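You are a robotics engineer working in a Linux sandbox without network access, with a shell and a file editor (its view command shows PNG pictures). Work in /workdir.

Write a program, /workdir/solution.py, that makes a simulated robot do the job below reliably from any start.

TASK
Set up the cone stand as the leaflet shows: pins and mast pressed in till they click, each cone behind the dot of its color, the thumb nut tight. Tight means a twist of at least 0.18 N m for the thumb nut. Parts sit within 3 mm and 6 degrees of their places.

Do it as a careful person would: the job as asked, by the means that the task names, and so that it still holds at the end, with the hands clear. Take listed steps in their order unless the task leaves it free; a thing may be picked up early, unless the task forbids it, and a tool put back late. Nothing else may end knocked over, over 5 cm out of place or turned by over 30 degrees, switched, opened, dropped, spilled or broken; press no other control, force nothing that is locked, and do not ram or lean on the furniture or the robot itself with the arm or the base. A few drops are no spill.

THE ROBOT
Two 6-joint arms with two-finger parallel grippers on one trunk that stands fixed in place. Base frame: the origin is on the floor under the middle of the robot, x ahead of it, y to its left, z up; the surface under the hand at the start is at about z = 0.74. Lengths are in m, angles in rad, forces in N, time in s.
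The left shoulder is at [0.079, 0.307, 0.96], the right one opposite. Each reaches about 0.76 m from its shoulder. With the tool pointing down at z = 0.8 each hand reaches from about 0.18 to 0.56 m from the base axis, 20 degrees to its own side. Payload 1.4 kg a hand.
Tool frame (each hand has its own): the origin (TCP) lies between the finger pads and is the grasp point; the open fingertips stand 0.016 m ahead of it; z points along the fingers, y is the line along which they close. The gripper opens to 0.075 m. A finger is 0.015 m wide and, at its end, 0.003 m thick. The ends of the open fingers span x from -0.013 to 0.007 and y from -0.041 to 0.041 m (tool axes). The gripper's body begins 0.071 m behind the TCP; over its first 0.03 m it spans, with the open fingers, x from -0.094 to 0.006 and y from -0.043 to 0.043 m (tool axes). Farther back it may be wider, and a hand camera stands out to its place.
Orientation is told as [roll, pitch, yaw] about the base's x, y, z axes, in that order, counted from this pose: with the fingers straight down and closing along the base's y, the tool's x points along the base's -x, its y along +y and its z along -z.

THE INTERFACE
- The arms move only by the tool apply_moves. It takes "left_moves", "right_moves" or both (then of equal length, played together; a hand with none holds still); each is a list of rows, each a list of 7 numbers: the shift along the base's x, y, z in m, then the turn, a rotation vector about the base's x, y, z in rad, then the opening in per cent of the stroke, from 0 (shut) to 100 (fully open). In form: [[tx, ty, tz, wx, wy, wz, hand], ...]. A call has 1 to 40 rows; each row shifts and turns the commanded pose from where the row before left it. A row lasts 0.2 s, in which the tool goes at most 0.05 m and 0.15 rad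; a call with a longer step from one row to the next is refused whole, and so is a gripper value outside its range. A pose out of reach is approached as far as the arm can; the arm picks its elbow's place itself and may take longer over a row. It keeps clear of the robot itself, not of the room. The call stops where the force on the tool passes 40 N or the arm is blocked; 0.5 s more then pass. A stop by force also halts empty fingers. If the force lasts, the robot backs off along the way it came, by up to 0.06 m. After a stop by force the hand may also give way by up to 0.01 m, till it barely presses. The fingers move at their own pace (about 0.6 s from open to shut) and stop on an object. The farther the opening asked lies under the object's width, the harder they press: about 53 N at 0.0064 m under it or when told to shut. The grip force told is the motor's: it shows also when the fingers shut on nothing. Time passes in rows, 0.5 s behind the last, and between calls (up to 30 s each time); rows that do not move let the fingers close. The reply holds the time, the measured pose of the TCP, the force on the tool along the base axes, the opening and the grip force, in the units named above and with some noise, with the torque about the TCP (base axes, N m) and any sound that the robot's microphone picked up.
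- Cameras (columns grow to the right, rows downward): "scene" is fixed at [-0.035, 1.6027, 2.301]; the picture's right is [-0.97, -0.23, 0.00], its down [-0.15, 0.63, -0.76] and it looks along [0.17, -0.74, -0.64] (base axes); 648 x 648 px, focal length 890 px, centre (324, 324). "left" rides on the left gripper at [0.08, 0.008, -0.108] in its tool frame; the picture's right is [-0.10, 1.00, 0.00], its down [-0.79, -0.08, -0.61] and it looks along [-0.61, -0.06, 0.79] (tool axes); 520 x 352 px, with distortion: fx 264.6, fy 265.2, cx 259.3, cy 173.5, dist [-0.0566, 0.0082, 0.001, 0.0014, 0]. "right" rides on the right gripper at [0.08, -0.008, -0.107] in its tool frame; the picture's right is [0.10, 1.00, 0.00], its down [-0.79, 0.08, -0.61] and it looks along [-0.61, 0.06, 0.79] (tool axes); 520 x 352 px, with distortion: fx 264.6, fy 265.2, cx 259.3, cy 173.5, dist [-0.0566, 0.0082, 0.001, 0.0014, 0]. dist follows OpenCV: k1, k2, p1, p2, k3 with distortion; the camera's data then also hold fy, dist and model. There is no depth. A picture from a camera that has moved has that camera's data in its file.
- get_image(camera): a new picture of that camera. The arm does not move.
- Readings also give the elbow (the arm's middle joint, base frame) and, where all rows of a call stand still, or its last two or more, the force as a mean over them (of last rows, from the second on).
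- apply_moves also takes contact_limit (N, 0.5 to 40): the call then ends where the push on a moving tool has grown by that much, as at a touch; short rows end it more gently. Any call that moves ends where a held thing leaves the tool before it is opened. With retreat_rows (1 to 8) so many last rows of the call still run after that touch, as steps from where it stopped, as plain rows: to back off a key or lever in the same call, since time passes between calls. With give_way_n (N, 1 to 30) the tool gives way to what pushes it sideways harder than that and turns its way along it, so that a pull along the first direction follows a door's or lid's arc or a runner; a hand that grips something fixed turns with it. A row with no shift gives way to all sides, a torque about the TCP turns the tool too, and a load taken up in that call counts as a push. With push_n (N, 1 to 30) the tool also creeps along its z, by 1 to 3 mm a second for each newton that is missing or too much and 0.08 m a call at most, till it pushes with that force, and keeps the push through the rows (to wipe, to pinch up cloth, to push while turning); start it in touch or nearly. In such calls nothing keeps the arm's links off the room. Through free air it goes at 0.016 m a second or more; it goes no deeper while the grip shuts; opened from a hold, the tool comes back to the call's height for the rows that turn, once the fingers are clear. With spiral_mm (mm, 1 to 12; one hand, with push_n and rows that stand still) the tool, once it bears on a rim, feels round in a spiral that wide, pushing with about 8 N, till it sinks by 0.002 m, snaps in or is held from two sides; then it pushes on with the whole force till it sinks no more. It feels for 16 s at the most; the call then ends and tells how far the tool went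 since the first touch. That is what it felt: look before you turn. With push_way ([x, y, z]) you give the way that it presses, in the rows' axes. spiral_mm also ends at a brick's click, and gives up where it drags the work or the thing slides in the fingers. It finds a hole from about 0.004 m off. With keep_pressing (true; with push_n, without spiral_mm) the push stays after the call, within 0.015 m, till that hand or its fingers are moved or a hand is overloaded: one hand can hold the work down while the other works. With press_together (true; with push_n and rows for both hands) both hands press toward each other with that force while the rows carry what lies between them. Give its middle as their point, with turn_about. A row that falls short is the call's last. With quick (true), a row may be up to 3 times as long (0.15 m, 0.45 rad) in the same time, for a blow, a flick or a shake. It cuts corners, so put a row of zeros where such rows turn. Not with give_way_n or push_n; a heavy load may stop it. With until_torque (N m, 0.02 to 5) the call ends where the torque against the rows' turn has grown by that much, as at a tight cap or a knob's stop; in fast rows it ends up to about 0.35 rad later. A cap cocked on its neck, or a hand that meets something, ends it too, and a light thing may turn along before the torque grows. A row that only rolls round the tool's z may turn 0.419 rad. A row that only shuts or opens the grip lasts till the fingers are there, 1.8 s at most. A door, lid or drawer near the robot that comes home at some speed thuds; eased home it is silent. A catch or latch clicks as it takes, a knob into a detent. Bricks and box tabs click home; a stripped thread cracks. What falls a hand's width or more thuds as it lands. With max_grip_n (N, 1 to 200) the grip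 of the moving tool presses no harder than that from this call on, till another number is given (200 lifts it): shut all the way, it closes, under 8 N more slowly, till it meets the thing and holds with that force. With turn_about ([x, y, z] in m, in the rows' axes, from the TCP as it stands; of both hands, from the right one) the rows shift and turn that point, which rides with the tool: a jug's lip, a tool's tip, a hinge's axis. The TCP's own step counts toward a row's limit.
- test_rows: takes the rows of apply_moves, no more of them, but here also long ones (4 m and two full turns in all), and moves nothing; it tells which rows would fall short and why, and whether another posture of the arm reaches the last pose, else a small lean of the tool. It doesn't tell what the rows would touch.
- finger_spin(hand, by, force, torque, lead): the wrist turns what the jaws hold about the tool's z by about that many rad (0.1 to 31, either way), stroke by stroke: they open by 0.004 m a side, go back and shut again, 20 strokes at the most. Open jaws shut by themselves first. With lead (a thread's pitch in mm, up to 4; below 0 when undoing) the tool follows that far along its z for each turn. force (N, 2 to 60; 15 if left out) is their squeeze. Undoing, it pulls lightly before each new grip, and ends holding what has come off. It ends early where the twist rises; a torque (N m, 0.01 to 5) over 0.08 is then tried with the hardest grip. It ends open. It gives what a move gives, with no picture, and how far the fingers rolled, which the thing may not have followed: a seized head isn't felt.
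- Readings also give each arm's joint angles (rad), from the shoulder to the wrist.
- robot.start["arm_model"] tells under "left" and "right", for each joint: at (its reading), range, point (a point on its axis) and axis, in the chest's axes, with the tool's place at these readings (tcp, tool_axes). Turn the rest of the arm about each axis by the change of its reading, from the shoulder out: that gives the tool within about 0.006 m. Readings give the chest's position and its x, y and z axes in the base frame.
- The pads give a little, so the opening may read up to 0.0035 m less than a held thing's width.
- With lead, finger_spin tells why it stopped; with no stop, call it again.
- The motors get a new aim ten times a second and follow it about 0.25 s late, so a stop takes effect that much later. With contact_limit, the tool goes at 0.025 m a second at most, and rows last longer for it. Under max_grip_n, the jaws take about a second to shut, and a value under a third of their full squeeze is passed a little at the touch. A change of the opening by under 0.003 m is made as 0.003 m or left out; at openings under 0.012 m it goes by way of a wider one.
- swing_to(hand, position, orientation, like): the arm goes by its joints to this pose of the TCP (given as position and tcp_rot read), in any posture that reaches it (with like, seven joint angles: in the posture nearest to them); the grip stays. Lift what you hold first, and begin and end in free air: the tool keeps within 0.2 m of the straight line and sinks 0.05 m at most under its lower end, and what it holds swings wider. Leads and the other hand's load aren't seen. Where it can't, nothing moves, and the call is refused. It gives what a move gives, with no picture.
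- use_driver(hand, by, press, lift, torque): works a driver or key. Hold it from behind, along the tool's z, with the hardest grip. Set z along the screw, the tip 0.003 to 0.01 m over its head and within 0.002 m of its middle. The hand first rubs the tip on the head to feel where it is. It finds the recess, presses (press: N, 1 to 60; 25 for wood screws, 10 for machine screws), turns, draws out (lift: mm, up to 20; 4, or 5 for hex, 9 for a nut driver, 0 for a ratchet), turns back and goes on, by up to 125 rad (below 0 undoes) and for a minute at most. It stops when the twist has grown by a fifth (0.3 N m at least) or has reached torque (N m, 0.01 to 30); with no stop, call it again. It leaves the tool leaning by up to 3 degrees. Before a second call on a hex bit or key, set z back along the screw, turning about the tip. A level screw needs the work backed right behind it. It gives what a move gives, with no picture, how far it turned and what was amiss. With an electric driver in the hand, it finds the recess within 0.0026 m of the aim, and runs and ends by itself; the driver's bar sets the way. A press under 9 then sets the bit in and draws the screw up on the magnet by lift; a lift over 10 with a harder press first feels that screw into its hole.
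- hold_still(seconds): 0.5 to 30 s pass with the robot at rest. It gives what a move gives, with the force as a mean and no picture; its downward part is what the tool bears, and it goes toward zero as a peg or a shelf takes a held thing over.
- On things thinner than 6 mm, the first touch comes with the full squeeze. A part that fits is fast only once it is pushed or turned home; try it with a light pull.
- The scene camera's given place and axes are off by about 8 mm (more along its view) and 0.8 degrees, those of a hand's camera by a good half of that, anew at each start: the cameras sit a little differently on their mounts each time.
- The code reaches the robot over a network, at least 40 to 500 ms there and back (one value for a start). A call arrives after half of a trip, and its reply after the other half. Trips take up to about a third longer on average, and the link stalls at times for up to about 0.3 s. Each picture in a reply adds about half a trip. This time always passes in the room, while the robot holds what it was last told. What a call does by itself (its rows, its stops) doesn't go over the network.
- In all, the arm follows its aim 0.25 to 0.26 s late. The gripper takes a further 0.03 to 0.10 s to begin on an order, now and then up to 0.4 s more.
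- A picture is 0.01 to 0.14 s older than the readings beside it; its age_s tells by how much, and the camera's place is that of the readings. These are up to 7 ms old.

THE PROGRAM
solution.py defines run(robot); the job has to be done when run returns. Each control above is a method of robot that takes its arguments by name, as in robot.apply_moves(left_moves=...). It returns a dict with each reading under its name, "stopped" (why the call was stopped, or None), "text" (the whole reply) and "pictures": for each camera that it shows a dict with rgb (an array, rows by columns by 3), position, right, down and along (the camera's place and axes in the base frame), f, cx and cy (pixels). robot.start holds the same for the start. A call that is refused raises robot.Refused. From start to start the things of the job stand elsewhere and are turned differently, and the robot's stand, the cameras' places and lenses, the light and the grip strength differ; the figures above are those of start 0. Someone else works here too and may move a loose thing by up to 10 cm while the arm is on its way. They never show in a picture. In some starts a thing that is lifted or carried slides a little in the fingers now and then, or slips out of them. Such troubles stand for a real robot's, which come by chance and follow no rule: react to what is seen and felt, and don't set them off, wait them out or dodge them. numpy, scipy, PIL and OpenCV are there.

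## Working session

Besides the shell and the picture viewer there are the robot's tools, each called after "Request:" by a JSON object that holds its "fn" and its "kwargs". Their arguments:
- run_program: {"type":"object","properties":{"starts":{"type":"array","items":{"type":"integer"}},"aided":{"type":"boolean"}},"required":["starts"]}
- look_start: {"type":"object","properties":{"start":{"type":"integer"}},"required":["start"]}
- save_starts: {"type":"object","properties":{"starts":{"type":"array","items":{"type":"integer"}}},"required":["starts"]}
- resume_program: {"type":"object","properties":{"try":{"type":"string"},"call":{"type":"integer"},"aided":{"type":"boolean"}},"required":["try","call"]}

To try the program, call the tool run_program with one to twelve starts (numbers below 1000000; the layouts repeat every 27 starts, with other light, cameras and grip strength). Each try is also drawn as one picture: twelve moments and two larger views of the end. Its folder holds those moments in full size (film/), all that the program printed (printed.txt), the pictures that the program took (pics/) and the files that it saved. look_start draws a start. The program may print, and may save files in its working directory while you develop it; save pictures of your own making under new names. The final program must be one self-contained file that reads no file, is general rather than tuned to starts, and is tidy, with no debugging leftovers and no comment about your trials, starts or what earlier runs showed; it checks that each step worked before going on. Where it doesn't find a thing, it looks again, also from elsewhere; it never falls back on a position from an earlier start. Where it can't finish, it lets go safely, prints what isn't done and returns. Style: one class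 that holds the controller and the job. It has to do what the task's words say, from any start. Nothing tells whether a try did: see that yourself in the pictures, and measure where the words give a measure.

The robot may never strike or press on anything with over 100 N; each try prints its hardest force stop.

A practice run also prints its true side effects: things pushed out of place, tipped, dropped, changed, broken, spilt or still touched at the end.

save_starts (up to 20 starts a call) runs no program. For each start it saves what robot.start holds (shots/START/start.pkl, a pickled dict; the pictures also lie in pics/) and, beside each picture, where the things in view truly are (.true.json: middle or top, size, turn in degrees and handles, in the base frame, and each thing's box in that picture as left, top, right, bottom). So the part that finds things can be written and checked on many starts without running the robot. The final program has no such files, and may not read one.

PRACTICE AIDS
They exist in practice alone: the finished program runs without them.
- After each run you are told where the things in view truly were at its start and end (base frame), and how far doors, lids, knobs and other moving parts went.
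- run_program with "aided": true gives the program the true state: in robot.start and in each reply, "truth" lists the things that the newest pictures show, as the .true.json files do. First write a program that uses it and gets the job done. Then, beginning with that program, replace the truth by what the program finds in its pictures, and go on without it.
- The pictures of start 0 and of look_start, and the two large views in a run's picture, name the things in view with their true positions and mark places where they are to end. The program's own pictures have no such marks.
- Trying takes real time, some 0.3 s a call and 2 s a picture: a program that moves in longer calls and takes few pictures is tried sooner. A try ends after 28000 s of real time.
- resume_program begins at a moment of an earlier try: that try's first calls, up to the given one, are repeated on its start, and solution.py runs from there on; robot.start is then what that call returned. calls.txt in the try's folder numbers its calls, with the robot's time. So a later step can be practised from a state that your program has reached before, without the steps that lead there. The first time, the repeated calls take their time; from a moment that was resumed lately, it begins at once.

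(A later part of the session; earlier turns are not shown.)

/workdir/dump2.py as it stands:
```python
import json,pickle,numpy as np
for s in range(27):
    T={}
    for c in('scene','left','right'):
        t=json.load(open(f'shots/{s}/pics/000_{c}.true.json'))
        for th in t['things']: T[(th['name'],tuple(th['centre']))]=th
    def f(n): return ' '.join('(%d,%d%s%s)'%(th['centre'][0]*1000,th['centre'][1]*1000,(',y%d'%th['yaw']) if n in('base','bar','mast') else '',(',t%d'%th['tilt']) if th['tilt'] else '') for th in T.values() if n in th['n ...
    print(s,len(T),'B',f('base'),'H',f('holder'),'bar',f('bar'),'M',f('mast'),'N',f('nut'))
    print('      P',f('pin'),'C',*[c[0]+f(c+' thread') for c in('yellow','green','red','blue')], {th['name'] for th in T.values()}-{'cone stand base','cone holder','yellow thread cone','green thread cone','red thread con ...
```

```bash
cd /workdir && cat src/g_job.py
```

```text
    # ---- taking a part

    def grasp(self, plan):
        """Closes the fingers on a part, which they follow by sight on their way in; returns its grip."""
        part, hand, spec = plan.part, plan.hand, GRIPS[plan.part.kind]
        self.park(self.other(hand))
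        self.open_to(hand, spec.wide)
        self.travel(hand, self.grasp_pose(part, plan.way) @ shift(z=-0.09))
        for back in (0.04, 0.0):
            self.sight(plan, 0.012)
            self.slide(hand, self.grasp_pose(part, plan.way) @ shift(z=-back))
        self.sight(plan, 0.005)
        for _ in range(2):
            goal = self.grasp_pose(part, plan.way)
            if norm(place_of(goal) - place_of(self.tool(hand))) > 2 * MM:
                self.follow(hand, [self.joints_for(hand, goal)] * 2)
        grip = inverse(self.tool(hand)) @ part.frame
        self.shut(hand, spec.force)
        if not 0.7 * spec.width < hand.opening < spec.width + 0.007:
            raise RuntimeError(f'the fingers did not close on the {part.kind}')
        return between_pads(part, grip)

    def hold(self, plan):
        part, hand = plan.part, plan.hand
        part.grip = part.hold = self.grasp(plan)
        part.hand, hand.load, part.parent, part.doubt = hand, part, None, None

    def take(self, plan):
        self.hold(plan)
        self.clicked = False
        self.slide(plan.hand, shift(z=GRIPS[plan.part.kind].lift) @ self.tool(plan.hand), 0.007)
        self.measure(plan.part)

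    def sight(self, plan, reach):
        """Makes sure by a picture that the part is where it was, and that the grasp has room."""
        part, shot = plan.part, self.look(plan.hand)
        loose = part.parent in (None, self.rack)
        base = self.see_base(shot) if part.parent is self.base else None
        self.check_surroundings(shot)
        if base is not None:
            part.frame = base @ part.seat
        elif not self.relocate(part, shot, reach) and (loose or part is self.socket and reach > 0.01):
            if loose:
                self.forget(part)
            raise RuntimeError(f'the {part.kind} is not where it was')
        if self.taking(plan.hand, part, plan.way, *self.surroundings(part), least=0.01) == 0:
            raise RuntimeError(f'there is no room to take the {part.kind} that way')

    # ---- setting a part down

    def deliver(self, part, place):
        """Carries a held part to its place, fits it there and lets go."""
        hand, eases = part.hand, self.settings(part.hand, part, part.grip, place)
        low, high = self.widest_stroke(eases) if part is self.nut else (0, 0)
        angle = ((low + high) / 2 if high > low else max(eases, key=eases.get)) * DEG
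        hovers = [self.seated(part, place, angle, place.entry + rise) for rise in (0.035, 0.022, HOVER)]
        self.park(self.other(hand))
        self.travel(hand, next((tool for tool in hovers if joint_room(self.joints(hand, tool)) > 0.04), hovers[-1]))
        self.insert(part, place, angle)
        self.finish(part, place, firm=False)

    def refit(self, part):
        """Takes a firm hold of a part that is in its place but not yet home, and brings it home."""
        place = part.place
        if part.refits >= 4:
            raise RuntimeError(f'the {part.kind} does not go home')
        self.hold(self.firm_plan(part))
        part.refits += 1
        if not place.free:
            self.insert(part, place, min(np.multiply(GRIPS[part.kind].turns, DEG),
                                         key=lambda angle: abs(wrap(angle - self.angle(part, place)))))
        self.finish(part, place, firm=True)

    @staticmethod
    def seated(part, place, angle, height=0.0, peck=(0, 0, 0)):
        """The tool's pose with a held part turned by an angle, at a height above its seat."""
        return shift(*peck[:2], height) @ place_frame(place) @ spin(angle + peck[2]) @ inverse(part.grip)

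    def height(self, part, place):
        """How far a held part is above its seat."""
        return (self.tool(part.hand) @ part.grip)[2, 3] - place_frame(place)[2, 3]

    def angle(self, part, place):
        """How far a held part is turned against its seat."""
        return heading(inverse(place_frame(place)) @ self.tool(part.hand) @ part.grip)

    def astray(self, part, place):
        """Whether a held part is too far to the side to be in its place."""
        return norm((self.tool(part.hand) @ part.grip)[:2, 3] - place_frame(place)[:2, 3]) > 2 * MM + 2 * place.slack

    def insert(self, part, place, angle):
        """Lines a held part up with its place and lowers it, again and again till it is in."""
        part.place, lookouts = None, self.lookouts(part, place, self.seated(part, place, angle))
        self.measure(part, place, lookouts)
        for attempt, peck in enumerate(PECKS):
            if attempt % 3 == 0 or self.height(part, place) > place.entry - 4 * MM or self.astray(part, place):
                self.line_up(part, place, lambda: self.seated(part, place, angle, place.entry + 3 * MM, peck), lookouts)
            self.work_down(part, place, self.seated(part, place, angle, 0.0, peck))
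            if place.parent is None:
                return
            self.measure(part, place, lookouts)
            if self.clicked or self.height(part, place) < place.deep and not self.astray(part, place):
                part.place = place
                return
        raise RuntimeError(f'the {part.kind} does not go in')

    def line_up(self, part, place, wanted, lookouts):
        """Brings a held part exactly to where it is wanted, just above where it will touch."""
        hand = part.hand

        def off():
            miss = gap(wanted() @ part.grip, self.tool(hand) @ part.grip)
            return max(norm(miss[:2]) / place.slack, abs(miss[2]) / (3 * MM), norm(miss[3:]) / (1.5 * DEG))

        for attempt in range(4):
            if norm(gap(wanted(), self.tool(hand))[:2]) > 0.03 and self.height(part, place) > place.entry:
                self.travel(hand, shift(z=HOVER) @ wanted())
            for again in range(4):
                self.stroke(hand, wanted())
                self.note('    stroke', gap(wanted() @ part.grip, self.tool(hand) @ part.grip) * ((1000,) * 3 + (57,) * 3), 'sag', hand.sag * 1000, 'lag', hand.lag * 1000)
                if off() < 1 + again / 4:
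                    break
            self.measure(part, place, lookouts)
            if off() < 1.8 + attempt / 3:
                return

    def work_down(self, part, place, goal):
        """Lowers a part as far as it goes, with a light shaking push where it sticks."""
        stalls = 0
        for _ in range(16):
            before = self.height(part, place)
            aim = max(before - (0.008 if before > place.entry - 0.005 else 0.025), place.free - 3 * MM)
            self.press(part, shift(z=aim) @ goal, [1.5 * stalls] * (6 if stalls else 3), 0.8 * stalls)
            now = self.height(part, place)
            stalls = 0 if now < (before + aim) / 2 - MM else stalls + 1
            if now < place.free + 0.5 * MM or stalls > (1 if now > place.entry - 3 * MM else 3) or (
                    stalls and self.astray(part, place)):
                return

    def press(self, part, goal, forces, wiggle=0.0):
        """Pushes a held part down, with one force a row."""
        self.bear(part.hand, goal, place_of(part.grip), [-UP * force for force in forces], wiggle)

    def finish(self, part, place, firm):
        """Fastens a part that is in, lets go and checks it.  Only a firm hold is strained to its limit."""
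        hand = part.hand
        if place.free:
            part.done = (self.screw_down if part is self.nut else self.press_home)(part, place, firm)
        else:
            part.done = place.parent is not None
        self.release(part, place)
        self.confirm(part, hand)

    def press_home(self, part, place, firm):
        """Presses harder and harder, and tells whether the part has clicked home."""
        goal = self.seated(part, place, self.angle(part, place))
        most = 50 if firm else 0.14 / self.softness(part.hand, goal, place_of(place_frame(place)))
        for peak in (14, 20, 25, 30, 35, 40, 45):
            if peak < most and not self.clicked:
                self.press(part, goal, peak * PULSE)
        if firm and not self.clicked:
            self.measure(part, place, self.lookouts(part, place, goal))
            return self.height(part, place) < 1.5 * MM
        return self.clicked

    def screw_down(self, nut, place, firm):
        """Turns the nut clockwise, stroke by stroke, and tells whether it has got tight."""
        hand, force = nut.hand, GRIPS['nut'].force
        low, high = np.multiply(self.widest_stroke(self.settings(hand, nut, nut.grip, place)), DEG)
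        if high - low < (10 if firm else 85) * DEG:
            return False
        middle, marks = (low + high) / 2, np.linspace(high, low, int((high - low) / (46 * DEG)) + 2)
        at, height = middle + wrap(self.angle(nut, place) - middle), np.clip(self.height(nut, place), 0, place.free)

        def swing(end, push=None):
            """Turns the hand about the stud; returns the twist that it reads at the end."""
            nonlocal at
            tools = [self.seated(nut, place, angle, height) for angle in np.linspace(at, end, int(abs(end - at) / 0.12) + 2)]
            path, stud = [self.joints_for(hand, tool) for tool in tools[1:] + tools[-1:] * 2], place_of(place_frame(place))
            self.follow(hand, path, None if push is None else [lead_for(hand.side, q, stud, -UP * push) for q in path])
            lag = turn_of(self.tool(hand) @ inverse(tools[-1]))[2]
            self.note(f'    swing {at/DEG:.0f}->{end/DEG:.0f} h {height*1000:.1f} Tz {hand.torque[2]:.2f} lag {lag:.3f} open {hand.opening*1000:.1f}', (place_of(self.tool(hand)) - place_of(tools[-1])) * 1000)
            at = end
            return (hand.torque[2] + lag * JOINT_STIFFNESS[5]) / 2

        def go_back():
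            self.open_to(hand, GRIPS['nut'].width + 0.013)
            for _ in range(3):
                swing(high)
                if norm(gap(self.seated(nut, place, high, height), self.tool(hand))[:3]) < 2 * MM:
                    break

        self.park(self.other(hand))
        go_back()
        idle = {mark: swing(mark, 0.0) for mark in marks[1:]}
        for stroke in range(int(11 * 2 * math.pi / (high - low))):
            go_back()
            self.shut(hand, force)
            for mark in marks[1:] if height < 2.2 * MM or stroke == 0 else marks[-1:]:
                height = max(0.0, height - PITCH * (at - mark) / (2 * math.pi))
                twist = swing(mark, 3.0 if height > place.free - PITCH else 0.0) - idle[mark]
                if twist > TIGHT and height < 3 * MM:
                    return True
                if twist > TIGHT / 2:
                    force = min(60, 1.25 * force)
                    self.shut(hand, force)
        return False

    def release(self, part, place):
        """Lets go of a part and backs off."""
        hand = part.hand
        rest = np.clip(self.height(part, place), 0, place.free) * (not part.done)
        self.open_to(hand, max(hand.opening, GRIPS[part.kind].width) + 0.014)
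        part.hand = hand.load = None
        part.parent, part.seat = place.parent, place.seat @ shift(z=rest)
        self.put(part, place_frame(place) @ shift(z=rest))
        self.slide(hand, self.tool(hand) @ shift(z=-0.05))

    def confirm(self, part, hand):
        """Checks by sight that a part has stayed where it was put."""
        shots = [self.look(hand)]
        if part.place is None:
            if not self.relocate(part, shots[0], 0.008):
                self.forget(part)
            return
        shots.append(self.look(self.other(hand)))
        for shot in shots:
            self.see_base(shot)
        for shot in shots:
            self.mark_gripper(shot)
        fit = self.fit_against_stand(part, part.frame, spread(MM, MM, 3 * MM, 0.02, 0.02, 0.04), shots, outline_of(part))
        self.note('confirm', part.kind, np.round(fit.shares, 2).tolist(), fit.step * ((1000,) * 3 + (57,) * 3))
        if max(fit.shares) < 0.35 and not self.relocate(part, shots[0], 0.008):
            self.forget(part)
            raise RuntimeError(f'the {part.kind} has not stayed in its place')
        if not part.place.free and fit.step[2] > 3.5 * MM and part.refits < 2:
            part.done = False

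    # ---- bringing the base within reach

    def base_goal(self):
        """Where the base can be pulled to, between the trays and on the table; None if it may stay."""
        start = self.base.frame
        rim = frame_lines(0 * UP, *BASE_HALF, (16, 8))[:, :3]
        trays = cv2.dilate(np.uint8(self.tray), np.ones((7, 7), np.uint8))
        for pull in np.arange(start[0, 3] - NEAR_ENOUGH + 0.035, 0.034, -0.005):
            for side in (0.0, 0.007, -0.007, 0.014, -0.014, 0.021, -0.021):
                goal = shift(-pull, side) @ start
                swept = np.vstack([carry(shift(-pull * share, side * share) @ start, rim) for share in (0.4, 0.7, 1)])
                front = carry(goal, line((-0.06, -0.13, 0), (-0.06, 0.13, 0), 20)[:, :3])
                if not on_map(trays, swept).any() and on_map(self.bare, front).mean() > 0.8:
                    return goal
        return None

    def bring_base_near(self):
        """Pulls the base toward the robot if the arms could not reach over its mast."""
        while self.pulls < 4 and (goal := self.base_goal()) is not None:
            swept = [block(frame, *BASE_HALF, 0.0, TABLE, TABLE + 0.1)
                     for frame in (goal, shift(*(place_of(goal) + place_of(self.base.frame)) / 2) @ spin(heading(goal)))]
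            loose = [part for part in self.parts if part.kind in ('holder', 'cone', 'bar', 'nut') and not part.place
                     and clearance(balls_at(part.frame, BALLS[part.kind]), swept) < 0.008]
            if loose:
                plan = self.spare_plan(loose[0], [], swept)
                self.take(plan)
                self.deliver(plan.part, plan.place)
                self.find_lost()
            else:
                self.pull_base(goal)

    def pull_base(self, goal):
        handles = [self.socket] * (not self.mast.place) + [part for part in self.parts if part.done and part.kind in ('pin', 'mast')]
        move, plans = goal @ inverse(self.base.frame), []
        for handle in handles:
            for (name, _), (ease, way) in self.takings(handle).items():
                hand = self.hands[name == 'right']
                if ease > 0 and joint_room(self.joints(hand, move @ self.grasp_pose(handle, way))) > 0.05:
                    plans.append(Record(part=handle, hand=hand, way=way, ease=ease - 3 * abs(handle.seat[1, 3])))
        if not plans:
            self.pulls += 4
            return
        plan = max(plans, key=lambda plan: plan.ease)
        hand, before = plan.hand, self.base.frame
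        self.grasp(plan)
        self.pulls += 1
        if norm(gap(before, self.base.frame)[:2]) < 0.01:
            start = self.tool(hand)
            self.drag(hand, move @ start)
            self.state[-3:-1] += (place_of(self.tool(hand)) - place_of(start))[:2]
            self.put(self.base, on_table(*self.state[-3:]))
        self.open_to(hand, GRIPS[plan.part.kind].wide)
        self.slide(hand, self.tool(hand) @ shift(z=-0.06))
        self.seek_base(hand)

    def drag(self, hand, goal):
        """Takes the tool to a pose level with it, by tugs as hard as what it holds needs."""
        force, way = 10.0, unit((place_of(goal) - place_of(self.tool(hand))) * (1, 1, 0))
        for _ in range(16):
            rest = (place_of(goal) - place_of(self.tool(hand))) @ way
            if rest < 0.008 or force > 30:
                return
            step = min(rest, 0.024)
            self.bear(hand, pose((step - rest) * way) @ goal, 0 * UP, np.outer(PULSE, force * way))
            moved = rest - (place_of(goal) - place_of(self.tool(hand))) @ way
            self.note(f'    drag {force:.0f} rest {rest*1000:.1f} moved {moved*1000:.1f}', gap(goal, self.tool(hand)) * ((1000,) * 3 + (57,) * 3), hand.force)
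            force += max(0.0, 4 * (0.8 - moved / step))

    # ---- the job

    def all_places(self):
        places = [new_place('mast', self.base, pose(SOCKET - UP * 0.024), 24, 5, 15, 2, 0.6),
                  new_place('bar', self.mast, shift(z=0.162), 28, 0, 2.8, 2, 0.6),
                  new_place('nut', self.bar, shift(z=0.016), 12, 6.5, 9.2, 1, 0.6)]
        for hole, colour in zip(HOLES, self.colours):
            places += [new_place('pin', self.base, pose(hole - UP * 0.012), 12, 4, 8, 1, 0.6),
                       new_place('holder', self.base, pose(hole), 70, 0, 3, 1, 1.0),
                       new_place('cone', self.base, pose(hole + UP * 0.0035), 66, 0, 3, 1, 1.5, colour)]
        return places

    def free_places(self, kind):
        return [place for place in self.places
                if place.kind == kind and all(part.place is not place for part in self.parts)]

    def unfitted(self):
        """The parts that are not yet home, in the leaflet's order."""
        return [part for kind in ORDER for part in self.parts if part.kind == kind and not part.done]

    def fit_next(self):
        """Fits one more part, or moves one to where it can be taken better."""
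        self.find_lost()
        kind = self.unfitted()[0].kind
        parts, places = [part for part in self.unfitted() if part.kind == kind], self.free_places(kind)
        held = next((hand.load for hand in self.hands if hand.load), None)
        if held is None:
            self.bring_base_near()
            for part in parts:
                if part.place:
                    self.refit(part)
                    return
            plan = self.next_plan(parts, places)
            if plan.ease < 0.2:
                plan = self.spare_plan(plan.part, [place for place in places if place.colour == plan.part.colour])
            self.take(plan)
            held, places = plan.part, [plan.place]
        options = [(max(self.settings(held.hand, held, held.grip, place).values()), place) for place in places
                   if held.kind == kind and (place.parent is None or place.colour == held.colour)]
        ease, place = max(options, key=lambda option: option[0], default=(0, None))
        self.deliver(held, place if ease > 0 else self.spare_place(held))

    def check_hold(self, hand):
        """Raises if the hand's load has left the fingers."""
        part = hand.load
        if part is not None and hand.order == 0 and hand.opening < 0.6 * GRIPS[part.kind].width:
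            if part.place:
                self.release(part, part.place)
            else:
                part.frame, part.hand, hand.load = self.tool(hand) @ part.grip, None, None
                self.forget(part)
            raise RuntimeError(f'the {part.kind} has left the fingers')

    def recover(self):
        """Frees both hands from whatever they touch, and looks for the base."""
        for hand in sorted(self.hands, key=lambda hand: hand.load is not None):
            self.stay(hand, 2)
            self.check_hold(hand)
            if hand.load and hand.load.place:
                self.release(hand.load, hand.load.place)
            tool, room_at = self.tool(hand), self.gauge(hand)
            if hand.load is not None:
                ways = [shift(z=rise) @ tool for rise in (0.08, 0.05, 0.03)]
            else:
                self.open_to(hand, max(hand.opening + 0.012, 0.02))
                ways = [tool @ shift(z=-back) for back in (0.06, 0.03)]
            ways = [way for way in ways if joint_room(q := self.joints(hand, way)) > 0.02 and room_at(q) > room_at(hand.q)]
            if ways and room_at(hand.q) < 0.02:
                self.slide(hand, ways[0], 0.007)
            if hand.load is None:
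                self.park(hand)
        self.seek_base(min(self.hands, key=lambda hand: hand.load is not None))

    def persist(self, step):
        """Does a step; if it fails, recovers and does it again."""
        for attempt in range(ATTEMPTS):
            try:
                if attempt:
                    self.recover()
                return step()
            except Exception as trouble:
                print(f'Trouble: {trouble}.')
        raise RuntimeError('a step keeps failing')

    def let_go(self):
        """Sets down what is held and takes both hands clear."""
        for hand in self.hands:
            if hand.load is not None:
                self.deliver(hand.load, self.spare_place(hand.load))
        for hand in self.hands:
            self.park(hand)

    def run(self):
        try:
            self.survey()
            for _ in range(40):
                if self.unfitted():
                    self.persist(self.fit_next)
        except RuntimeError as trouble:
            print(f'Giving up: {trouble}.')
        try:
            self.persist(self.let_go)
        except RuntimeError:
            print('The hands could not be cleared.')
        missing = [part.kind for part in self.unfitted()]
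        print('Not fitted: ' + ', '.join(missing) if missing else 'The cone stand is set up.')


def run(robot):
    ConeStand(robot).run()
```

```bash
cd /workdir && cat dev.py; cat mk.sh; cat t4.py; cat t17.py; cat t6.py; cat off.py; cat sm.py; cat lg.sh; cat vw.py
```

```text
import pickle, time, traceback, os, sys
np.set_printoptions(precision=1, suppress=True, linewidth=250)
RESUME = {}; STOP = None; LIMIT = 1900; MAX_TROUBLES = 5
class Logged:
    def __init__(s, robot): s.r = robot; s.start = robot.start; s.Refused = robot.Refused; s.n = 0; s.first = 0; s.truth = robot.start.get('truth'); s.t = 0; s.calls = []; s.out = open('log.txt', 'w', buffering=1)
    def say(s, *a): print(f'[{s.n} t{s.t:.0f}]', *a, file=s.out)
    def __getattr__(s, name):
        def call(**k):
            s.n += 1
            if s.t > LIMIT: raise Stop
            r = getattr(s.r, name)(**k)
            if r.get('truth'): s.truth = r['truth']
            s.t = r.get('time_s', s.t)
            extra = [l for l in r['text'].split('\n') if l and not l.startswith(('time_s', 'left_', 'right_', 'chest', 'stops so far')) and 'joints allow' not in l]
            if extra and name != 'get_image': s.say('   >>', ' | '.join(extra)[:300])
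            s.calls.append((s.n, name, {a: b for a, b in r.items() if a.startswith(('left_', 'right_', 'time'))}))
            return r
        return call
def show(f): return 'None' if f is None else f'{place_of(f)*1000} yaw {heading(f)/DEG:.1f} tilt {tilt_of(f)/DEG:.1f}'
KINDS = {'spool pin': 'pin', 'square mast': 'mast', 'cone holder': 'holder', 'thread guide bar': 'bar', 'thumb nut': 'nut'}
class Stop(BaseException): pass
class Dev(ConeStand):
    def __init__(s, robot):
        s.shots = []; s.tag = ''; s.resumed = False; s.troubles = []; s.count = 0; s.bt = None
        if len(robot.start.get('pictures', ())) == 3: super().__init__(Logged(robot))
        else:
            s.robot = Logged(robot); t = round(robot.start['time_s'], 1)
            path = min(RESUME, key=lambda p: abs(s.load(p)['time'] - t)); s.__dict__.update(s.load(path)); s.robot.n = s.robot.first = s.calls; s.resumed = True
    def load(s, path):
        class U(pickle.Unpickler):
            def find_class(u, m, n): return Part if n == 'Part' else super().find_class(m, n)
        return U(open(path, 'rb')).load()
    def note(s, *a): s.robot.say(*a)
    def state_copy(s): return [dict(kind=p.kind, colour=p.colour, frame=p.frame, seat=p.seat, parent=p.parent and s.parts.index(p.parent), hand=p.hand and p.hand.name, grip=p.grip, hold=p.hold, doubt=p.doubt, done=p.done, place=next((k for k, q in enumerate(s.places) if q is p.place), None)) for p in s.parts]
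    def look(s, hand):
        shot = super().look(hand); o = s.other(hand)
        s.shots.append(dict(n=s.robot.n, file=s.robot.n + 1 - s.robot.first, tag=sys._getframe(1).f_code.co_name + ' ' + s.tag, hand=hand.name, q=hand.q, opening=hand.opening, state=s.state.copy(), mount=hand.mount, mounts=[h.mount for h in s.hands], camera=shot.camera,
            tool=s.tool(hand), other=s.tool(o), oq=o.q, oo=o.opening, f=shot.focal, c=shot.centre, lens=shot.lens, truth=s.robot.truth, parts=s.state_copy(), cream=hand.cream))
        b = [t for t in s.robot.truth or () if 'stand base' in t['name']]
        if b: s.bt = shift(*b[0]['centre'][:2], TABLE) @ spin((b[0]['yaw'] + 90) * DEG)
        return shot
    def error(s, part):
        if not s.robot.truth or s.bt is None or part.frame is None: return ''
        mid = carry(s.bt @ inverse(s.base.frame) @ part.frame, UP * SHAPES[part.kind][-1][-1] * MM / 2)
        c = [t for t in s.robot.truth if ('cone' if t['name'].endswith('thread cone') else KINDS.get(t['name'])) == part.kind]
        if not c: return ''
        t = min(c, key=lambda t: norm(mid - t['centre']))
        return f"ERR {(mid - t['centre']) * 1000} tilt {tilt_of(part.frame)/DEG:.1f}/{t['tilt']}"
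    def survey(s):
        if s.resumed: return
        s.tag = 'survey'; super().survey(); s.note('base', show(s.base.frame), s.colours)
        for p in s.parts: s.note(' ', p.kind, p.colour or '', show(p.frame))
    def persist(s, step, *a):
        s.count += 1; s.checkpoint(f'{s.count:02d}_' + (s.unfitted()[0].kind if s.unfitted() else 'end'))
        if STOP and STOP(s, a): raise Stop
        def logged(*a):
            try: return step(*a)
            except Exception as e:
                s.note('TROUBLE', repr(e), [f'{f.name}:{f.lineno}' for f in traceback.extract_tb(e.__traceback__)][1:]); s.troubles.append(e)
                if len(s.troubles) >= MAX_TROUBLES: raise Stop
                raise
        return super().persist(logged, *a)
    def recover(s):
        s.note('recover'); s.tag = 'recover'
        try: super().recover()
        except Exception as e:
            s.note('TROUBLE', repr(e), [f'{f.name}:{f.lineno}' for f in traceback.extract_tb(e.__traceback__)][1:]); raise
    def grasp(s, plan):
        s.tag = plan.part.kind; w = plan.way
        s.note('GRASP', plan.part.kind, plan.part.colour or '', plan.hand.name, f'az {w.azimuth/DEG:.0f} lean {w.lean/DEG:.0f} follow {w.follow} roll {w.roll/DEG:.0f} ease {plan.ease:.2f}', show(plan.part.frame))
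        g = super().grasp(plan); s.note(f'  shut {plan.hand.opening*1000:.1f}'); return g
    def fit_resting(s, part, shots, reach):
        fit = super().fit_resting(part, shots, reach)
        if s.tag != 'survey' and sys._getframe(1).f_code.co_name != 'confirm':
            s.note('  fit', sys._getframe(2).f_code.co_name, part.kind, fit and f'{fit.share:.2f} d {(place_of(fit.frame) - place_of(part.frame)) * 1000} z {fit.frame[2,3]*1000:.1f} tilt {tilt_of(fit.frame)/DEG:.1f}')
        return fit
    def deliver(s, part, place):
        s.note('DELIVER', part.kind, place.parent and place.parent.kind, show(place_frame(place))); s.place = place; super().deliver(part, place)
    def measure(s, part, place=None, lookouts=()):
        super().measure(part, place, lookouts)
        if place: s.note('    at', gap(place_frame(s.place), part.frame)[:3] * 1000, s.error(part))
    def press(s, part, goal, forces, wiggle=0.0):
        hand = part.hand
        try: super().press(part, goal, forces, wiggle)
        finally:
            f = s.tool(hand) @ part.grip; g = gap(goal @ part.grip, f)
            s.note(f'  press {max(forces):.0f} w{wiggle:.1f} aim {((goal @ part.grip)[2,3] - place_frame(s.place)[2,3])*1000:.1f} at', (place_of(f) - place_of(place_frame(s.place))) * 1000, 'rot', g[3:] / DEG, 'F', hand.force)
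    def lookouts(s, part, place, seated):
        o = super().lookouts(part, place, seated); w = s.other(part.hand)
        s.note('  lookouts', [(place_of(t @ w.mount) - carry(place_frame(place), UP * place.entry)) * 1000 for t in o]); return o
    def confirm(s, part, hand):
        super().confirm(part, hand); s.note('  placed', part.done, s.error(part))
    def refit(s, part):
        s.note('REFIT', part.kind); s.place = part.place; super().refit(part)
    def softness(s, *a):
        v = super().softness(*a)
        if sys._getframe(1).f_code.co_name == 'press_home': s.note(f'  softness {v*1000:.1f}')
        return v
    def pull_base(s, goal):
        s.note('PULL', show(s.base.frame), '->', show(goal)); super().pull_base(goal); s.note('  base', show(s.base.frame))
    def checkpoint(s, name):
        s.calls = s.robot.n; s.time = s.robot.t
        d = {k: v for k, v in s.__dict__.items() if k not in ('robot', 'shots', 'resumed')}
        open(f'cp_{name}.pkl', 'wb').write(dumps(d)); s.note('checkpoint', name, 'call', s.robot.n, f'cpu {time.process_time():.0f}')
    def save(s):
        pickle.dump(dict(shots=s.shots, calls=s.robot.calls), open('log.pkl', 'wb'))
import types
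sys.modules['partmod'] = types.ModuleType('partmod'); sys.modules['partmod'].Part = Part; Part.__module__ = 'partmod'
dumps = pickle.dumps
def run(robot):
    s = Dev(robot)
    try: s.run()
    except Stop: pass
    except Exception as e: print('CRASH', repr(e)); s.note('CRASH', traceback.format_exc())
    finally: s.save()
#!/bin/bash
cd /workdir; cat src/[a-z]_*.py "$@" > solution.py; python3 -m py_compile solution.py
from off import *
def seq(s):
    out=[]
    def do(kind):
        o=[]
        while s.free_places(kind):
            parts=[p for p in s.parts if p.kind==kind and not p.done]
            if not parts: break
            places=s.free_places(kind)[:len(parts)] if kind!='cone' else s.free_places(kind)
            plan=s.next_plan(parts,places);p=plan.part
            tag=lambda plan:f'{plan.hand.name[0]}{plan.way.lean/DEG:.0f}'+('r'*(plan.way.roll!=0))+f':{plan.ease*10:.0f}'
            if plan.ease<.2 and hasattr(s,'spare') and p not in moved:
                moved.append(p)
                try: sp=s.spare_plan(p,[q for q in places if q.colour==p.colour]);s.put(p,sp.place.seat);o.append('>'+tag(sp));continue
                except RuntimeError: pass
            o.append(tag(plan) if plan.ease>0 else 'XX')
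            p.parent,p.seat,p.done,p.place=plan.place.parent,plan.place.seat,True,plan.place;s.put(p,place_frame(plan.place))
        out.append(kind[0].upper()+' '+' '.join(o))
    moved=[]
    if hasattr(s,'spare'):
        def take(plan): out.append(f'clear {plan.part.kind} {plan.hand.name[0]}{plan.way.lean/DEG:.0f}:{plan.ease*10:.0f}')
        def deliver(part,place): s.put(part,place.seat);out.append(str((place_of(place.seat)*1000).round()))
        def grasp(plan): out.append(f'pull {plan.part.kind} {plan.hand.name[0]}{plan.way.lean/DEG:.0f}:{plan.ease*10:.0f}');raise StopIteration
        def pull(goal):
            try: ConeStand.pull_base(s,goal)
            except StopIteration: pass
            s.put(s.base,goal);out.append(f'{goal[0,3]:.3f}')
        s.take,s.deliver,s.grasp,s.pull_base=take,deliver,grasp,pull;s.find_lost=lambda:None
        try: s.bring_base_near()
        except RuntimeError as e: out.append(str(e))
    for k in ORDER: do(k)
    return ' '.join(out)
if __name__=='__main__':
  for k in eval(sys.argv[1]):
    if os.path.exists(f'v/sv_start{k}.pkl'): s=load_sv(k);s.spare=True
    else: s=true_stand(k)
    t=time.time();x=s.base.frame[0,3]
    print(k,f'{x:.3f},{s.base.frame[1,3]:.2f}',seq(s),f'{time.time()-t:.0f}s',flush=True)
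from off import *
# why can a part not be taken?  t17.py "[(start, kind, x, y)]"
def why(s,part,leans=None):
    spec=GRIPS[part.kind];rows=[]
    near=[p for p in s.parts if p is not part and p.frame is not None and not (p.kind in ORDER and ORDER.index(p.kind)<ORDER.index(part.kind))]
    groups={'trunk':TRUNK[:1],'post':TRUNK[1:],'clutter':s.clutter or [floor(.6)]}
    for p in near: groups[p.kind]=groups.get(p.kind,[])+blocks_of(p)
    for hand,lean,az,roll,follow in itertools.product(s.hands,leans or spec.leans,spec.azimuths,(0,-9,9,-17,17,-25,25),(1,.5,0)):
        if (roll and follow!=1) or (follow!=1 and tilt_of(part.frame)<5*DEG): continue
        way=Record(azimuth=az*DEG,lean=lean*DEG,follow=follow,roll=roll*DEG);tool=s.grasp_pose(part,way)
        tools=[tool, shift(z=spec.lift) @ tool, tool @ shift(z=-0.045), tool @ shift(z=-0.09)];qs=[s.joints(hand,t) for t in tools]
        jr=[joint_room(q) for q in qs]
        if min(jr)<-.1: continue
        c={k:[clearance(s.balls(hand,q,spec.wide,False),g) for q in qs] for k,g in groups.items()}
        k=min(c,key=lambda k:min(c[k]));sc=min(min(jr)/.2,min(c[k])/.015);q=qs[int(np.argmin(jr))]
        j=int(np.argmin(np.r_[q-JOINT_LOW,JOINT_HIGH-q,(q[2]-.4)/3]))
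        rows.append((sc-abs(roll)/100,f'{hand.name} lean {lean} az {az} roll {roll} f {follow} room {np.round(jr,2).tolist()} j{j} {k} {np.array(c[k])*1000}'))
    for r in sorted(rows,reverse=True)[:6]: print(f'   {r[0]:.2f}',r[1])
for k,kind,x,y in eval(sys.argv[1]):
    s=load_sv(k) if os.path.exists(f'v/sv_start{k}.pkl') else true_stand(k)
    part=min([p for p in s.parts if p.kind==kind],key=lambda p:norm(p.frame[:2,3]-(x/1000,y/1000)));print(k,kind,show(part.frame),part.frame[:3,2]*10)
    why(s,part,eval(sys.argv[2]) if len(sys.argv)>2 else None)
from off import *
import t4
for k in eval(sys.argv[1]):
    s=load_sv(k) if os.path.exists(f'v/sv_start{k}.pkl') else true_stand(k)
    if s.base.frame[0,3]>.44: s.put(s.base,shift(.41-s.base.frame[0,3])@s.base.frame)
    for h in s.hands: h.opening=.075
    out=[]
    for kind in ORDER:
        while s.free_places(kind):
            parts=[p for p in s.parts if p.kind==kind and not p.done]
            if not parts: break
            places=s.free_places(kind)[:len(parts)] if kind!='cone' else s.free_places(kind)
            plan=s.next_plan(parts,places);p=plan.part
            if plan.ease>0:
                h=plan.hand;p.grip=inverse(s.grasp_pose(p,plan.way))@p.frame;p.hand=h;h.load=p;q0=h.q;h.opening=GRIPS[kind].width
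                e=s.settings(h,p,p.grip,plan.place);a=max(e,key=e.get)*DEG;seated=place_frame(plan.place)@spin(a)@inverse(p.grip)
                try:
                    h.q=s.joints_for(h,shift(z=plan.place.entry+.012)@seated);t=time.time()
                    o=s.lookouts(p,plan.place,seated);w=s.other(h);tg=carry(place_frame(plan.place),UP*plan.place.entry)
                    def d(v): return f'{norm(v)*100:.0f}/{math.degrees(math.atan2(v[1],-v[0])):.0f}/{math.degrees(math.asin(v[2]/norm(v))):.0f}'
                    out.append(f'{kind[0]}{h.name[0]} own {d(carry(seated,place_of(h.mount))-tg)} '+' '.join(d(place_of(t@w.mount)-tg) for t in o)+f' {time.time()-t:.1f}s;')
                except RuntimeError: out.append('unreach')
                p.hand=h.load=None;h.q=q0;h.opening=.075
            p.parent,p.seat,p.done,p.place=plan.place.parent,plan.place.seat,True,plan.place;s.put(p,place_frame(plan.place))
    print(k,*out,flush=True)
import pickle,json,glob,sys,time,__main__
import os;_src=''.join(open(f).read() for f in sorted(glob.glob('/workdir/src/[a-z]_*.py')));open(f'/workdir/v/all{os.getpid()}','w').write(_src);os.replace(f'/workdir/v/all{os.getpid()}','/workdir/v/all.py');exec(compile(_src,'/workdir/v/all.py','exec'))
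from shots import load
from mont import mont
np.set_printoptions(precision=1, suppress=True, linewidth=170)
def show(f): return f'{place_of(f)*1000} yaw {heading(f)/DEG:.1f} tilt {tilt_of(f)/DEG:.1f}'
def wide(x): return x.copy() if len(x)==39 else np.r_[x[:15],0,0,0,x[15:30],0,0,0,x[30:]]
def widen(s):
    if len(s.state)==33:
        s.state=wide(s.state);k=np.r_[0:15,18:33,36:39];d=np.eye(39)*1e-12;d[np.ix_(k,k)]=s.doubt;s.doubt=d
        for i,h in enumerate(s.hands): h.span=slice(18*i,18*i+18)
def stand(run):
    class R: start=pickle.load(open(f'shots/{int(run.split("start")[1])%27}/start.pkl','rb'))
    return ConeStand(R)
def toshot(s,r,keep=False):
    h=s.hands[r['hand']=='right']
    if not keep: s.state=wide(r['state']); h.mount=r['mount']
    h.q=r['q'];h.opening=r['opening']
    sh=make_shot(dict(rgb=r['rgb'],f=r['f'][0],fy=r['f'][1],cx=r['c'][0],cy=r['c'][1],dist=r['lens']),np.eye(4));sh.hand=h;sh.q=r['q'];sh.opening=r['opening'];o=s.other(h);oq=r.get('oq');oq=s.joints(o,r['other']) if oq is None else oq;o.q=oq;o.opening=r.get('oo',.075);sh.other=(o,oq,o.opening);s.mark_gripper(sh);sh.rec=r
    return sh
def draw(sh,items,sc=2,crop=None,hidden=None):
    m=cv2.resize(sh.rgb[...,::-1].copy(),None,fx=sc,fy=sc,interpolation=cv2.INTER_CUBIC)
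    for frame,outline,col in items:
        _,px,_,_=trace(sh,frame,outline)
        for p,v in zip(px,in_view(sh,px,hidden)):
            if v: cv2.circle(m,tuple(np.int32((p+.5)*sc-.5+.5)),1,col,-1) if sc>2.5 else m.__setitem__((int((p[1]+.5)*sc),int((p[0]+.5)*sc)),col)
    if crop is not None:
        u,v,r=crop;M=np.float32([[1,0,-(u-r)*sc],[0,1,-(v-r)*sc]]).round();m=cv2.warpAffine(m,M,(int(2*r*sc),int(2*r*sc)))
    return m
KINDS = {'spool pin': 'pin', 'square mast': 'mast', 'cone holder': 'holder', 'thread guide bar': 'bar', 'thumb nut': 'nut'}
def tparts(truth):
    out=[]
    for t in truth or ():
        kind='cone' if t['name'].endswith('thread cone') else KINDS.get(t['name'])
        if kind:
            p=Part(kind,t['name'].split()[0] if kind=='cone' else None);p.frame=shift(*t['centre'])@spin((t['yaw']+90)*DEG)@shift(z=-t['size'][2]/2);p.tilt=t['tilt'];out.append(p)
    return out
def residuals(sh,frame,outline,hidden=None,reach=3):
    pts,px,n,sd=trace(sh,frame,outline);o,c=find_edges(sh,px,n,sd,reach);v=in_view(sh,px,hidden)&(c>.08)
    d=carry(inverse(sh.camera),pts)[:,2]
    return carry(inverse(frame),pts)[v]*1000,(o*d/265*1000)[v],(n)[v]
import os
def survey_runs(): return [r for r in sorted(os.listdir('runs')) if r[:3] in('017','018','019') and os.path.getsize(f'runs/{r}/log.pkl')>3e6]
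def load_survey(run,tags=('first','high','survey')):
    s=stand(run);L=load(run)['shots'];last=[r for r in L if r['tag']=='low'][0]
    s.state=wide(last['state']);s.colours=['yellow','green','red','blue'];s.put(s.base,on_table(*s.state[-3:]))
    for r in L: s.hands[r['hand']=='right'].mount=r['mount']
    shots=[toshot(s,r,True) for r in L if r['tag'] in tags]
    for h in s.hands: h.cream=np.median([np.median(sample(sh.smooth,px)[in_view(sh,px)],0) for sh in shots if sh.hand is h for px in[project(sh,carry(s.base.frame,PLAIN))] if in_view(sh,px).sum()>8],0)
    T={}
    for r in L:
        for t in r['truth']: T[t['name'],tuple(np.round(t['centre'][:2],2))]=t
    b=[t for t in T.values() if 'stand base' in t['name']][0]
    G=s.base.frame@inverse(shift(*b['centre'][:2],TABLE)@spin((b['yaw']+90)*DEG))
    P=tparts(T.values())
    for p in P: p.frame=G@p.frame
    return s,shots,P
def true_things(k):
    T={}
    for c in('scene','left','right'):
        for th in json.load(open(f'shots/{k}/pics/000_{c}.true.json'))['things']: T[(th['name'],tuple(th['centre']))]=th
    return list(T.values())
def true_stand(k):
    s=stand(f'start{k}');T=true_things(k);P=tparts(T);s.colours=['yellow','green','red','blue'];s.ceiling=TRAY;s.places=s.all_places();s.rims=[floor(.7)]
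    b=[t for t in T if 'stand base' in t['name']][0];s.put(s.base,shift(*b['centre'][:2],TABLE)@spin((b['yaw']+90)*DEG))
    pins=sorted([place_of(p.frame) for p in P if p.kind=='pin'],key=lambda p:p[1]);d=pins[-1]-pins[0]
    s.put(s.rack,shift(*np.mean(pins,0)[:2],TRAY)@spin(math.atan2(-d[0],d[1])))
    for p in s.lost():
        c=[q for q in P if q.kind==p.kind and q.colour==p.colour]
        if c: P.remove(c[0]);f=c[0].frame;s.put(p,f@spin(wrap(heading(f),math.pi)-heading(f)))
        else: s.parts.remove(p)
    for h in s.hands: h.q=s.joints(h,hand_pose((0.24,-0.45*h.side,1.03),-0.6*h.side,20*DEG));h.aim=h.read=s.tool(h)
    return s
def load_sv(k):
    s=stand(f'start{k}');s.__dict__.update(pickle.load(open(f'v/sv_start{k}.pkl','rb')));widen(s);s.ceiling=TRAY;s.places=s.all_places();s.rims=s.rims or [floor(.7)]
    for p in s.parts: p.place=None;p.refits=0
    for h in s.hands: h.q=s.joints(h,hand_pose((0.24,-0.45*h.side,1.03),-0.6*h.side,20*DEG));h.aim=h.read=s.tool(h)
    return s
def topmap(s,sc=1):
    m=np.zeros(s.bare.shape+(3,),np.uint8);m[s.bare]=(90,140,170);m[s.tray]=(150,120,100)
    pts=np.c_[CELLS.reshape(-1,2)]
    for b in s.blocks():
        x,y,yaw,hx,hy,r,lo,hi=b;d=pts-(x,y)
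        ins=np.hypot(np.maximum(abs(d@(math.cos(yaw),math.sin(yaw)))-hx,0),np.maximum(abs(d@(-math.sin(yaw),math.cos(yaw)))-hy,0))<=r
        ins=ins.reshape(m.shape[:2]);m[ins]=m[ins]*.4+np.array((255,255,255) if hi<.77 and hy>.14 else (0,0,200))*.6
    return cv2.resize(m[::-1,::-1],None,fx=sc,fy=sc,interpolation=cv2.INTER_NEAREST)
__main__.Part=Part
import types
sys.modules['partmod']=types.ModuleType('partmod');sys.modules['partmod'].Part=Part
def from_cp(path):
    s=stand(path.split('/')[1]);s.__dict__.update(pickle.load(open(path,'rb')));widen(s);return s
def at_shot(s,r):
    s.state=wide(r['state'])
    for h,m in zip(s.hands,r['mounts']): h.mount=m;h.load=None
    for p,d in zip(s.parts,r['parts']):
        p.frame,p.seat,p.grip,p.done=d['frame'],d['seat'],d['grip'],d['done'];p.hold=d.get('hold',p.grip);p.doubt=d.get("doubt");p.parent=None if d['parent'] is None else s.parts[d['parent']]
        p.hand=d['hand'] and s.hands[d['hand']=='right']
        if p.hand: p.hand.load=p
    sh=toshot(s,r);sh.hand.cream=r['cream'];return sh
import sys,re,glob
# one line per delivery: strokes, measures, presses; troubles in full
for run in sorted(sum([glob.glob(f'runs/{a}') for a in sys.argv[1:]],[]),key=lambda r:(r[5:8],int(r.split('start')[1]))):
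    print('==',run[5:]);cur=None;out=[]
    def flush():
        global cur
        if cur: out.append(f"{cur['k']}@{cur['n']}:m{cur['m']}p{cur['p']}"+(f"w{cur['w']}" if cur['w'] else '')+cur['e'])
        cur=None
    lastpress=False
    for l in open(run+'/log.txt'):
        m=re.match(r'\[(\d+) t(\d+)\] *(.*)',l)
        if not m: continue
        n,t,x=m.groups()
        if x.startswith('GRASP'): flush();w=x.split();cur=dict(k=w[1][:4]+('L' if 'left' in w else 'R')+w[w.index('lean')+1],n=n,m=0,p=0,w=0,e='')
        elif x.startswith('DELIVER') and not cur: cur=dict(k='+'+x.split()[1][:4],n=n,m=0,p=0,w=0,e='')
        if x.startswith('DELIVER') and 'None' in x: cur['e']+='>ground'
        if cur and x.startswith('measure'): cur['m']+=1;cur['p']+=lastpress
        if cur and x.startswith('swing'): cur['w']+=1
        if not x.startswith(('wide','fit','>>')): lastpress=x.startswith('press')
        if x.startswith(('TROUBLE','CRASH')) and 'Stop()' not in x: flush();out.append(f"\n   !{n} t{t} "+re.sub(r"RuntimeError|'|; the commanded pose is now the measured one|:\d+",'',x[8:])[:170]+'\n  ')
        if x.startswith('>>') and 'heard' in x and 'snap' not in x: out.append(f'<{n} {x[3:40]}>')
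    flush();print('  ',' '.join(out),'end t',t)
lg () 
{ 
    awk -v a=$2 -v b=$3 '{n=substr($1,2)+0} n>=a&&n<=b' runs/$1/log.txt | grep -v -e stroke | cut -c1-${4:-190}
}
from off import *
# vw.py RUN "[calls]" scale radius z : held part (red, as believed before the measure) in the shots taken at these calls
run=sys.argv[1];L=load(run)['shots'];s=from_cp(f'runs/{run}/cp_01_pin.pkl');ims=[]
sc=float(sys.argv[3]) if len(sys.argv)>3 else 1;rad=int(sys.argv[4]) if len(sys.argv)>4 else 0;z=float(sys.argv[5])/1000 if len(sys.argv)>5 else 0
sel=eval(sys.argv[2])
for r in L:
    if r['n'] not in sel: continue
    sh=at_shot(s,r);items=[];c=carry(s.tool(sh.hand),(0,0,0))
    for p in s.parts:
        if p.hand: items.append((s.tool(p.hand)@p.grip,OUTLINES[p.kind],(0,0,255)));c=carry(items[-1][0],UP*z)
        elif p.frame is not None and not rad and carry(inverse(sh.camera),place_of(p.frame))[2]>.03 and p.kind in r['tag']: items.append((p.frame,outline_of(p),(0,255,0)))
    m=draw(sh,items,sc,(*project(sh,c),rad) if rad else None);cv2.putText(m,f"{r['n']} {r['hand']} {r['tag']}",(4,16),0,.5,(0,255,255),1);ims.append(m)
mont(ims,'v/a.png',int(sys.argv[6]) if len(sys.argv)>6 else 3)
```

```bash
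cd /workdir && ls v/sv_*; ls runs | tail -30; timeout 500 python3 t6.py "[0]" 2>&1 | tail -5; python3 dump2.py | head -60
```

```text
v/sv_start0.pkl
v/sv_start1.pkl
v/sv_start10.pkl
v/sv_start13.pkl
v/sv_start2.pkl
v/sv_start21.pkl
v/sv_start23.pkl
v/sv_start26.pkl
v/sv_start3.pkl
v/sv_start5.pkl
v/sv_start6.pkl
v/sv_start9.pkl
018_start21
018_start23
018_start26
018_start3
018_start5
018_start6
018_start9
019_start1
019_start2
020_start2
021_start2
021_start5
021_start9
022_start2
023_start1
023_start10
023_start13
023_start2
024_start0
024_start1
024_start10
024_start12
024_start13
024_start14
024_start16
024_start2
024_start7
024_start8
025_start6
026_start6
    ~~~~~~~~~~^^^^^^^^^^^^^^^^^^^^^^^^^^^^^^^^^^^^^^^^^^^^^^^^^^^^^^^^^^^^^^^^^^^^^
  File "/workdir/v/all.py", line 1010, in apply
    reply = self.robot.apply_moves(**{hand.name + '_moves': rows}, **options)
            ^^^^^^^^^^^^^^^^^^^^^^
AttributeError: type object 'R' has no attribute 'apply_moves'
0 16 B (456,-80,y-90) H (365,287) (308,-70) (366,202) (272,222,t18) bar (304,-442,y95) M (509,270,y-86) N (511,170)
      P (426,324) (430,264) (434,204) (438,145) C y(487,-445) g(391,-284) r(401,-452) b(483,-317) 
1 16 B (493,-142,y-87) H (348,267) (628,99,t11) (447,268) (358,37,t14) bar (370,-453,y-89) M (577,205,y-92) N (568,105)
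      P (499,268) (497,208) (494,148) (492,88) C y(570,-498) g(464,-377) r(455,-512) b(546,-377) 
2 16 B (432,64,y-84) H (332,592) (467,538,t12) (286,162) (375,323) bar (275,-132,y-81,t14) M (516,415,y-90) N (511,315)
      P (436,475) (436,415) (436,355) (436,295) C y(521,-329) g(411,-170) r(401,-305) b(489,-147) 
3 16 B (406,-80,y-90) H (299,412,t11) (378,391,t15) (260,312) (242,-29) bar (328,-249,y-180,t24) M (480,261,y-99) N (474,145)
      P (410,333) (401,273) (392,214) (383,155) C y(440,-485) g(372,-339) r(350,-456) b(461,-333) 
4 16 B (404,60,y-88) H (225,417,t17) (263,11) (210,331,t10) (289,602) bar (293,-321,y98) M (466,415,y-90) N (461,315)
      P (386,475) (386,415) (386,355) (386,295) C y(485,-320) g(394,-166) r(385,-312) b(476,-186) 
5 16 B (417,-26,y-93) H (285,280) (277,204) (218,396,t13) (630,249) bar (238,-242,y-91) M (466,315,y-90) N (451,202)
      P (386,375) (386,315) (386,255) (386,195) C y(436,-424) g(350,-277) r(336,-411) b(462,-247) 
6 16 B (406,20,y-90) H (229,504) (266,53) (253,271) (533,358) bar (213,-387,y101,t32) M (466,365,y-90) N (461,265)
      P (386,425) (386,365) (386,305) (386,245) C y(457,-376) g(361,-222) r(350,-357) b(473,-264) 
7 16 B (456,-130,y-90) H (325,361) (481,420) (303,-203) (293,61) bar (309,-442,y83) M (516,215,y-90) N (501,124)
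      P (436,275) (436,215) (436,155) (436,95) C y(482,-488) g(421,-363) r(400,-497) b(514,-339) 
8 16 B (453,20,y-96) H (239,456) (345,546) (595,255) (329,344) bar (327,-308,y110) M (516,365,y-90) N (511,265)
      P (436,425) (436,365) (436,305) (436,245) C y(550,-351) g(443,-219) r(440,-355) b(534,-183) 
9 16 B (436,-27,y-96) H (313,497) (286,293) (287,88) (686,305) bar (323,-437,y87) M (516,315,y-90) N (524,213)
      P (436,375) (436,315) (436,255) (436,195) C y(529,-417) g(414,-251) r(419,-404) b(513,-284) 
10 16 B (414,6,y-89) H (236,521) (230,77) (281,219) (358,541) bar (234,-98,y106,t3) M (483,358,y-89) N (480,258)
      P (402,416) (403,356) (404,296) (405,236) C y(454,-371) g(348,-215) r(354,-359) b(479,-205) 
11 16 B (385,-30,y-91) H (349,479) (208,267,t10) (242,-5) (324,321) bar (266,-345,y-90) M (466,315,y-90) N (470,224)
      P (386,375) (386,315) (386,255) (386,195) C y(464,-429) g(355,-286) r(351,-405) b(456,-295) 
12 16 B (496,20,y-86) H (518,553) (353,477,t11) (350,81) (592,429) bar (306,-376,y-91) M (576,357,y-89) N (572,257)
      P (495,416) (496,356) (496,296) (497,236) C y(561,-362) g(469,-218) r(461,-353) b(575,-222) 
13 16 B (551,-37,y-90) H (527,444,t12) (360,337,t10) (667,273,t10) (418,-113) bar (359,-323,y89) M (616,305,y-101) N (592,208)
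      P (548,379) (537,320) (526,261) (515,202) C y(601,-415) g(511,-270) r(501,-405) b(608,-275) 
14 16 B (557,-89,y-87) H (435,278) (411,58) (491,462) (392,-111) bar (379,-337,y-76,t9) M (616,265,y-90) N (595,170)
      P (536,325) (536,265) (536,205) (536,145) C y(622,-458) g(526,-326) r(520,-461) b(620,-301) 
15 16 B (567,-76,y-88) H (507,468) (463,241) (743,249) (471,125) bar (433,-500,y78) M (616,265,y-90) N (594,164)
      P (536,325) (536,265) (536,205) (536,145) C y(620,-428) g(545,-318) r(527,-452) b(638,-281) 
16 16 B (430,13,y-90) H (563,183,t11) (358,519) (234,82) (620,406) bar (261,-172,y-90) M (516,365,y-90) N (511,265)
      P (436,425) (436,365) (436,305) (436,245) C y(514,-371) g(435,-220) r(415,-354) b(524,-267) 
17 16 B (488,-86,y-93) H (348,31) (306,195) (416,256) (541,389,t11) bar (339,-229,y82,t3) M (584,266,y-91) N (577,166)
      P (505,327) (504,267) (502,207) (501,147) C y(533,-433) g(442,-298) r(439,-454) b(537,-320) 
18 16 B (500,27,y-90) H (407,518) (348,277) (359,-45) (575,507) bar (388,-213,y-90) M (560,362,y-90) N (555,262)
      P (480,422) (480,362) (480,302) (480,242) C y(558,-357) g(470,-211) r(458,-345) b(550,-252) 
19 16 B (570,-73,y-93) H (452,162) (702,40) (370,-6) (382,-165) bar (378,-454,y-90) M (616,265,y-90) N (611,165)
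      P (536,325) (536,265) (536,205) (536,145) C y(559,-440) g(472,-281) r(477,-463) b(563,-308) 
20 16 B (560,-27,y-90) H (358,296,t10) (430,487) (461,180) (380,9) bar (449,-394,y86) M (616,315,y-90) N (602,195)
      P (536,375) (536,315) (536,255) (536,195) C y(615,-420) g(525,-232) r(516,-403) b(626,-270) 
21 16 B (502,76,y-85) H (340,176) (601,607) (367,-23) (598,507) bar (416,-237,y-179) M (566,415,y-90) N (561,315)
      P (486,475) (486,415) (486,355) (486,295) C y(557,-328) g(474,-179) r(458,-313) b(575,-147) 
22 16 B (392,-76,y-89) H (210,184,t10) (321,310) (333,142) (259,37) bar (222,-339,y-92) M (466,265,y-90) N (461,165)
      P (386,325) (386,265) (386,205) (386,145) C y(487,-449) g(378,-302) r(387,-452) b(477,-329) 
23 16 B (515,15,y-96) H (364,489,t11) (593,417) (409,279) bar (348,-270,y-68) M (566,365,y-90) N (561,265)
      P (486,425) (486,365) (486,305) (486,245) C y(580,-333) g(471,-217) r(465,-352) b(556,-221) {'cone stand thread parts board'}
24 16 B (404,-32,y-95) H (506,459) (259,28) (293,208) (233,-139) bar (286,-346,y-94) M (466,315,y-90) N (469,228)
      P (386,375) (386,315) (386,255) (386,195) C y(465,-429) g(386,-278) r(366,-412) b(479,-309) 
25 16 B (470,-85,y-90) H (367,352) (662,247) (351,31) (331,-170) bar (316,-409,y-83) M (506,273,y-91) N (484,159)
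      P (427,335) (426,275) (424,215) (423,155) C y(507,-458) g(401,-324) r(407,-459) b(499,-338) 
26 16 B (416,-29,y-86) H (244,188) (223,291,t14) (276,-98) (266,-9) bar (215,-273,y-84,t15) M (466,330,y-87) N (467,229)
      P (383,385) (386,325) (390,265) (393,205) C y(438,-412) g(340,-258) r(339,-400) b(447,-243) 
```

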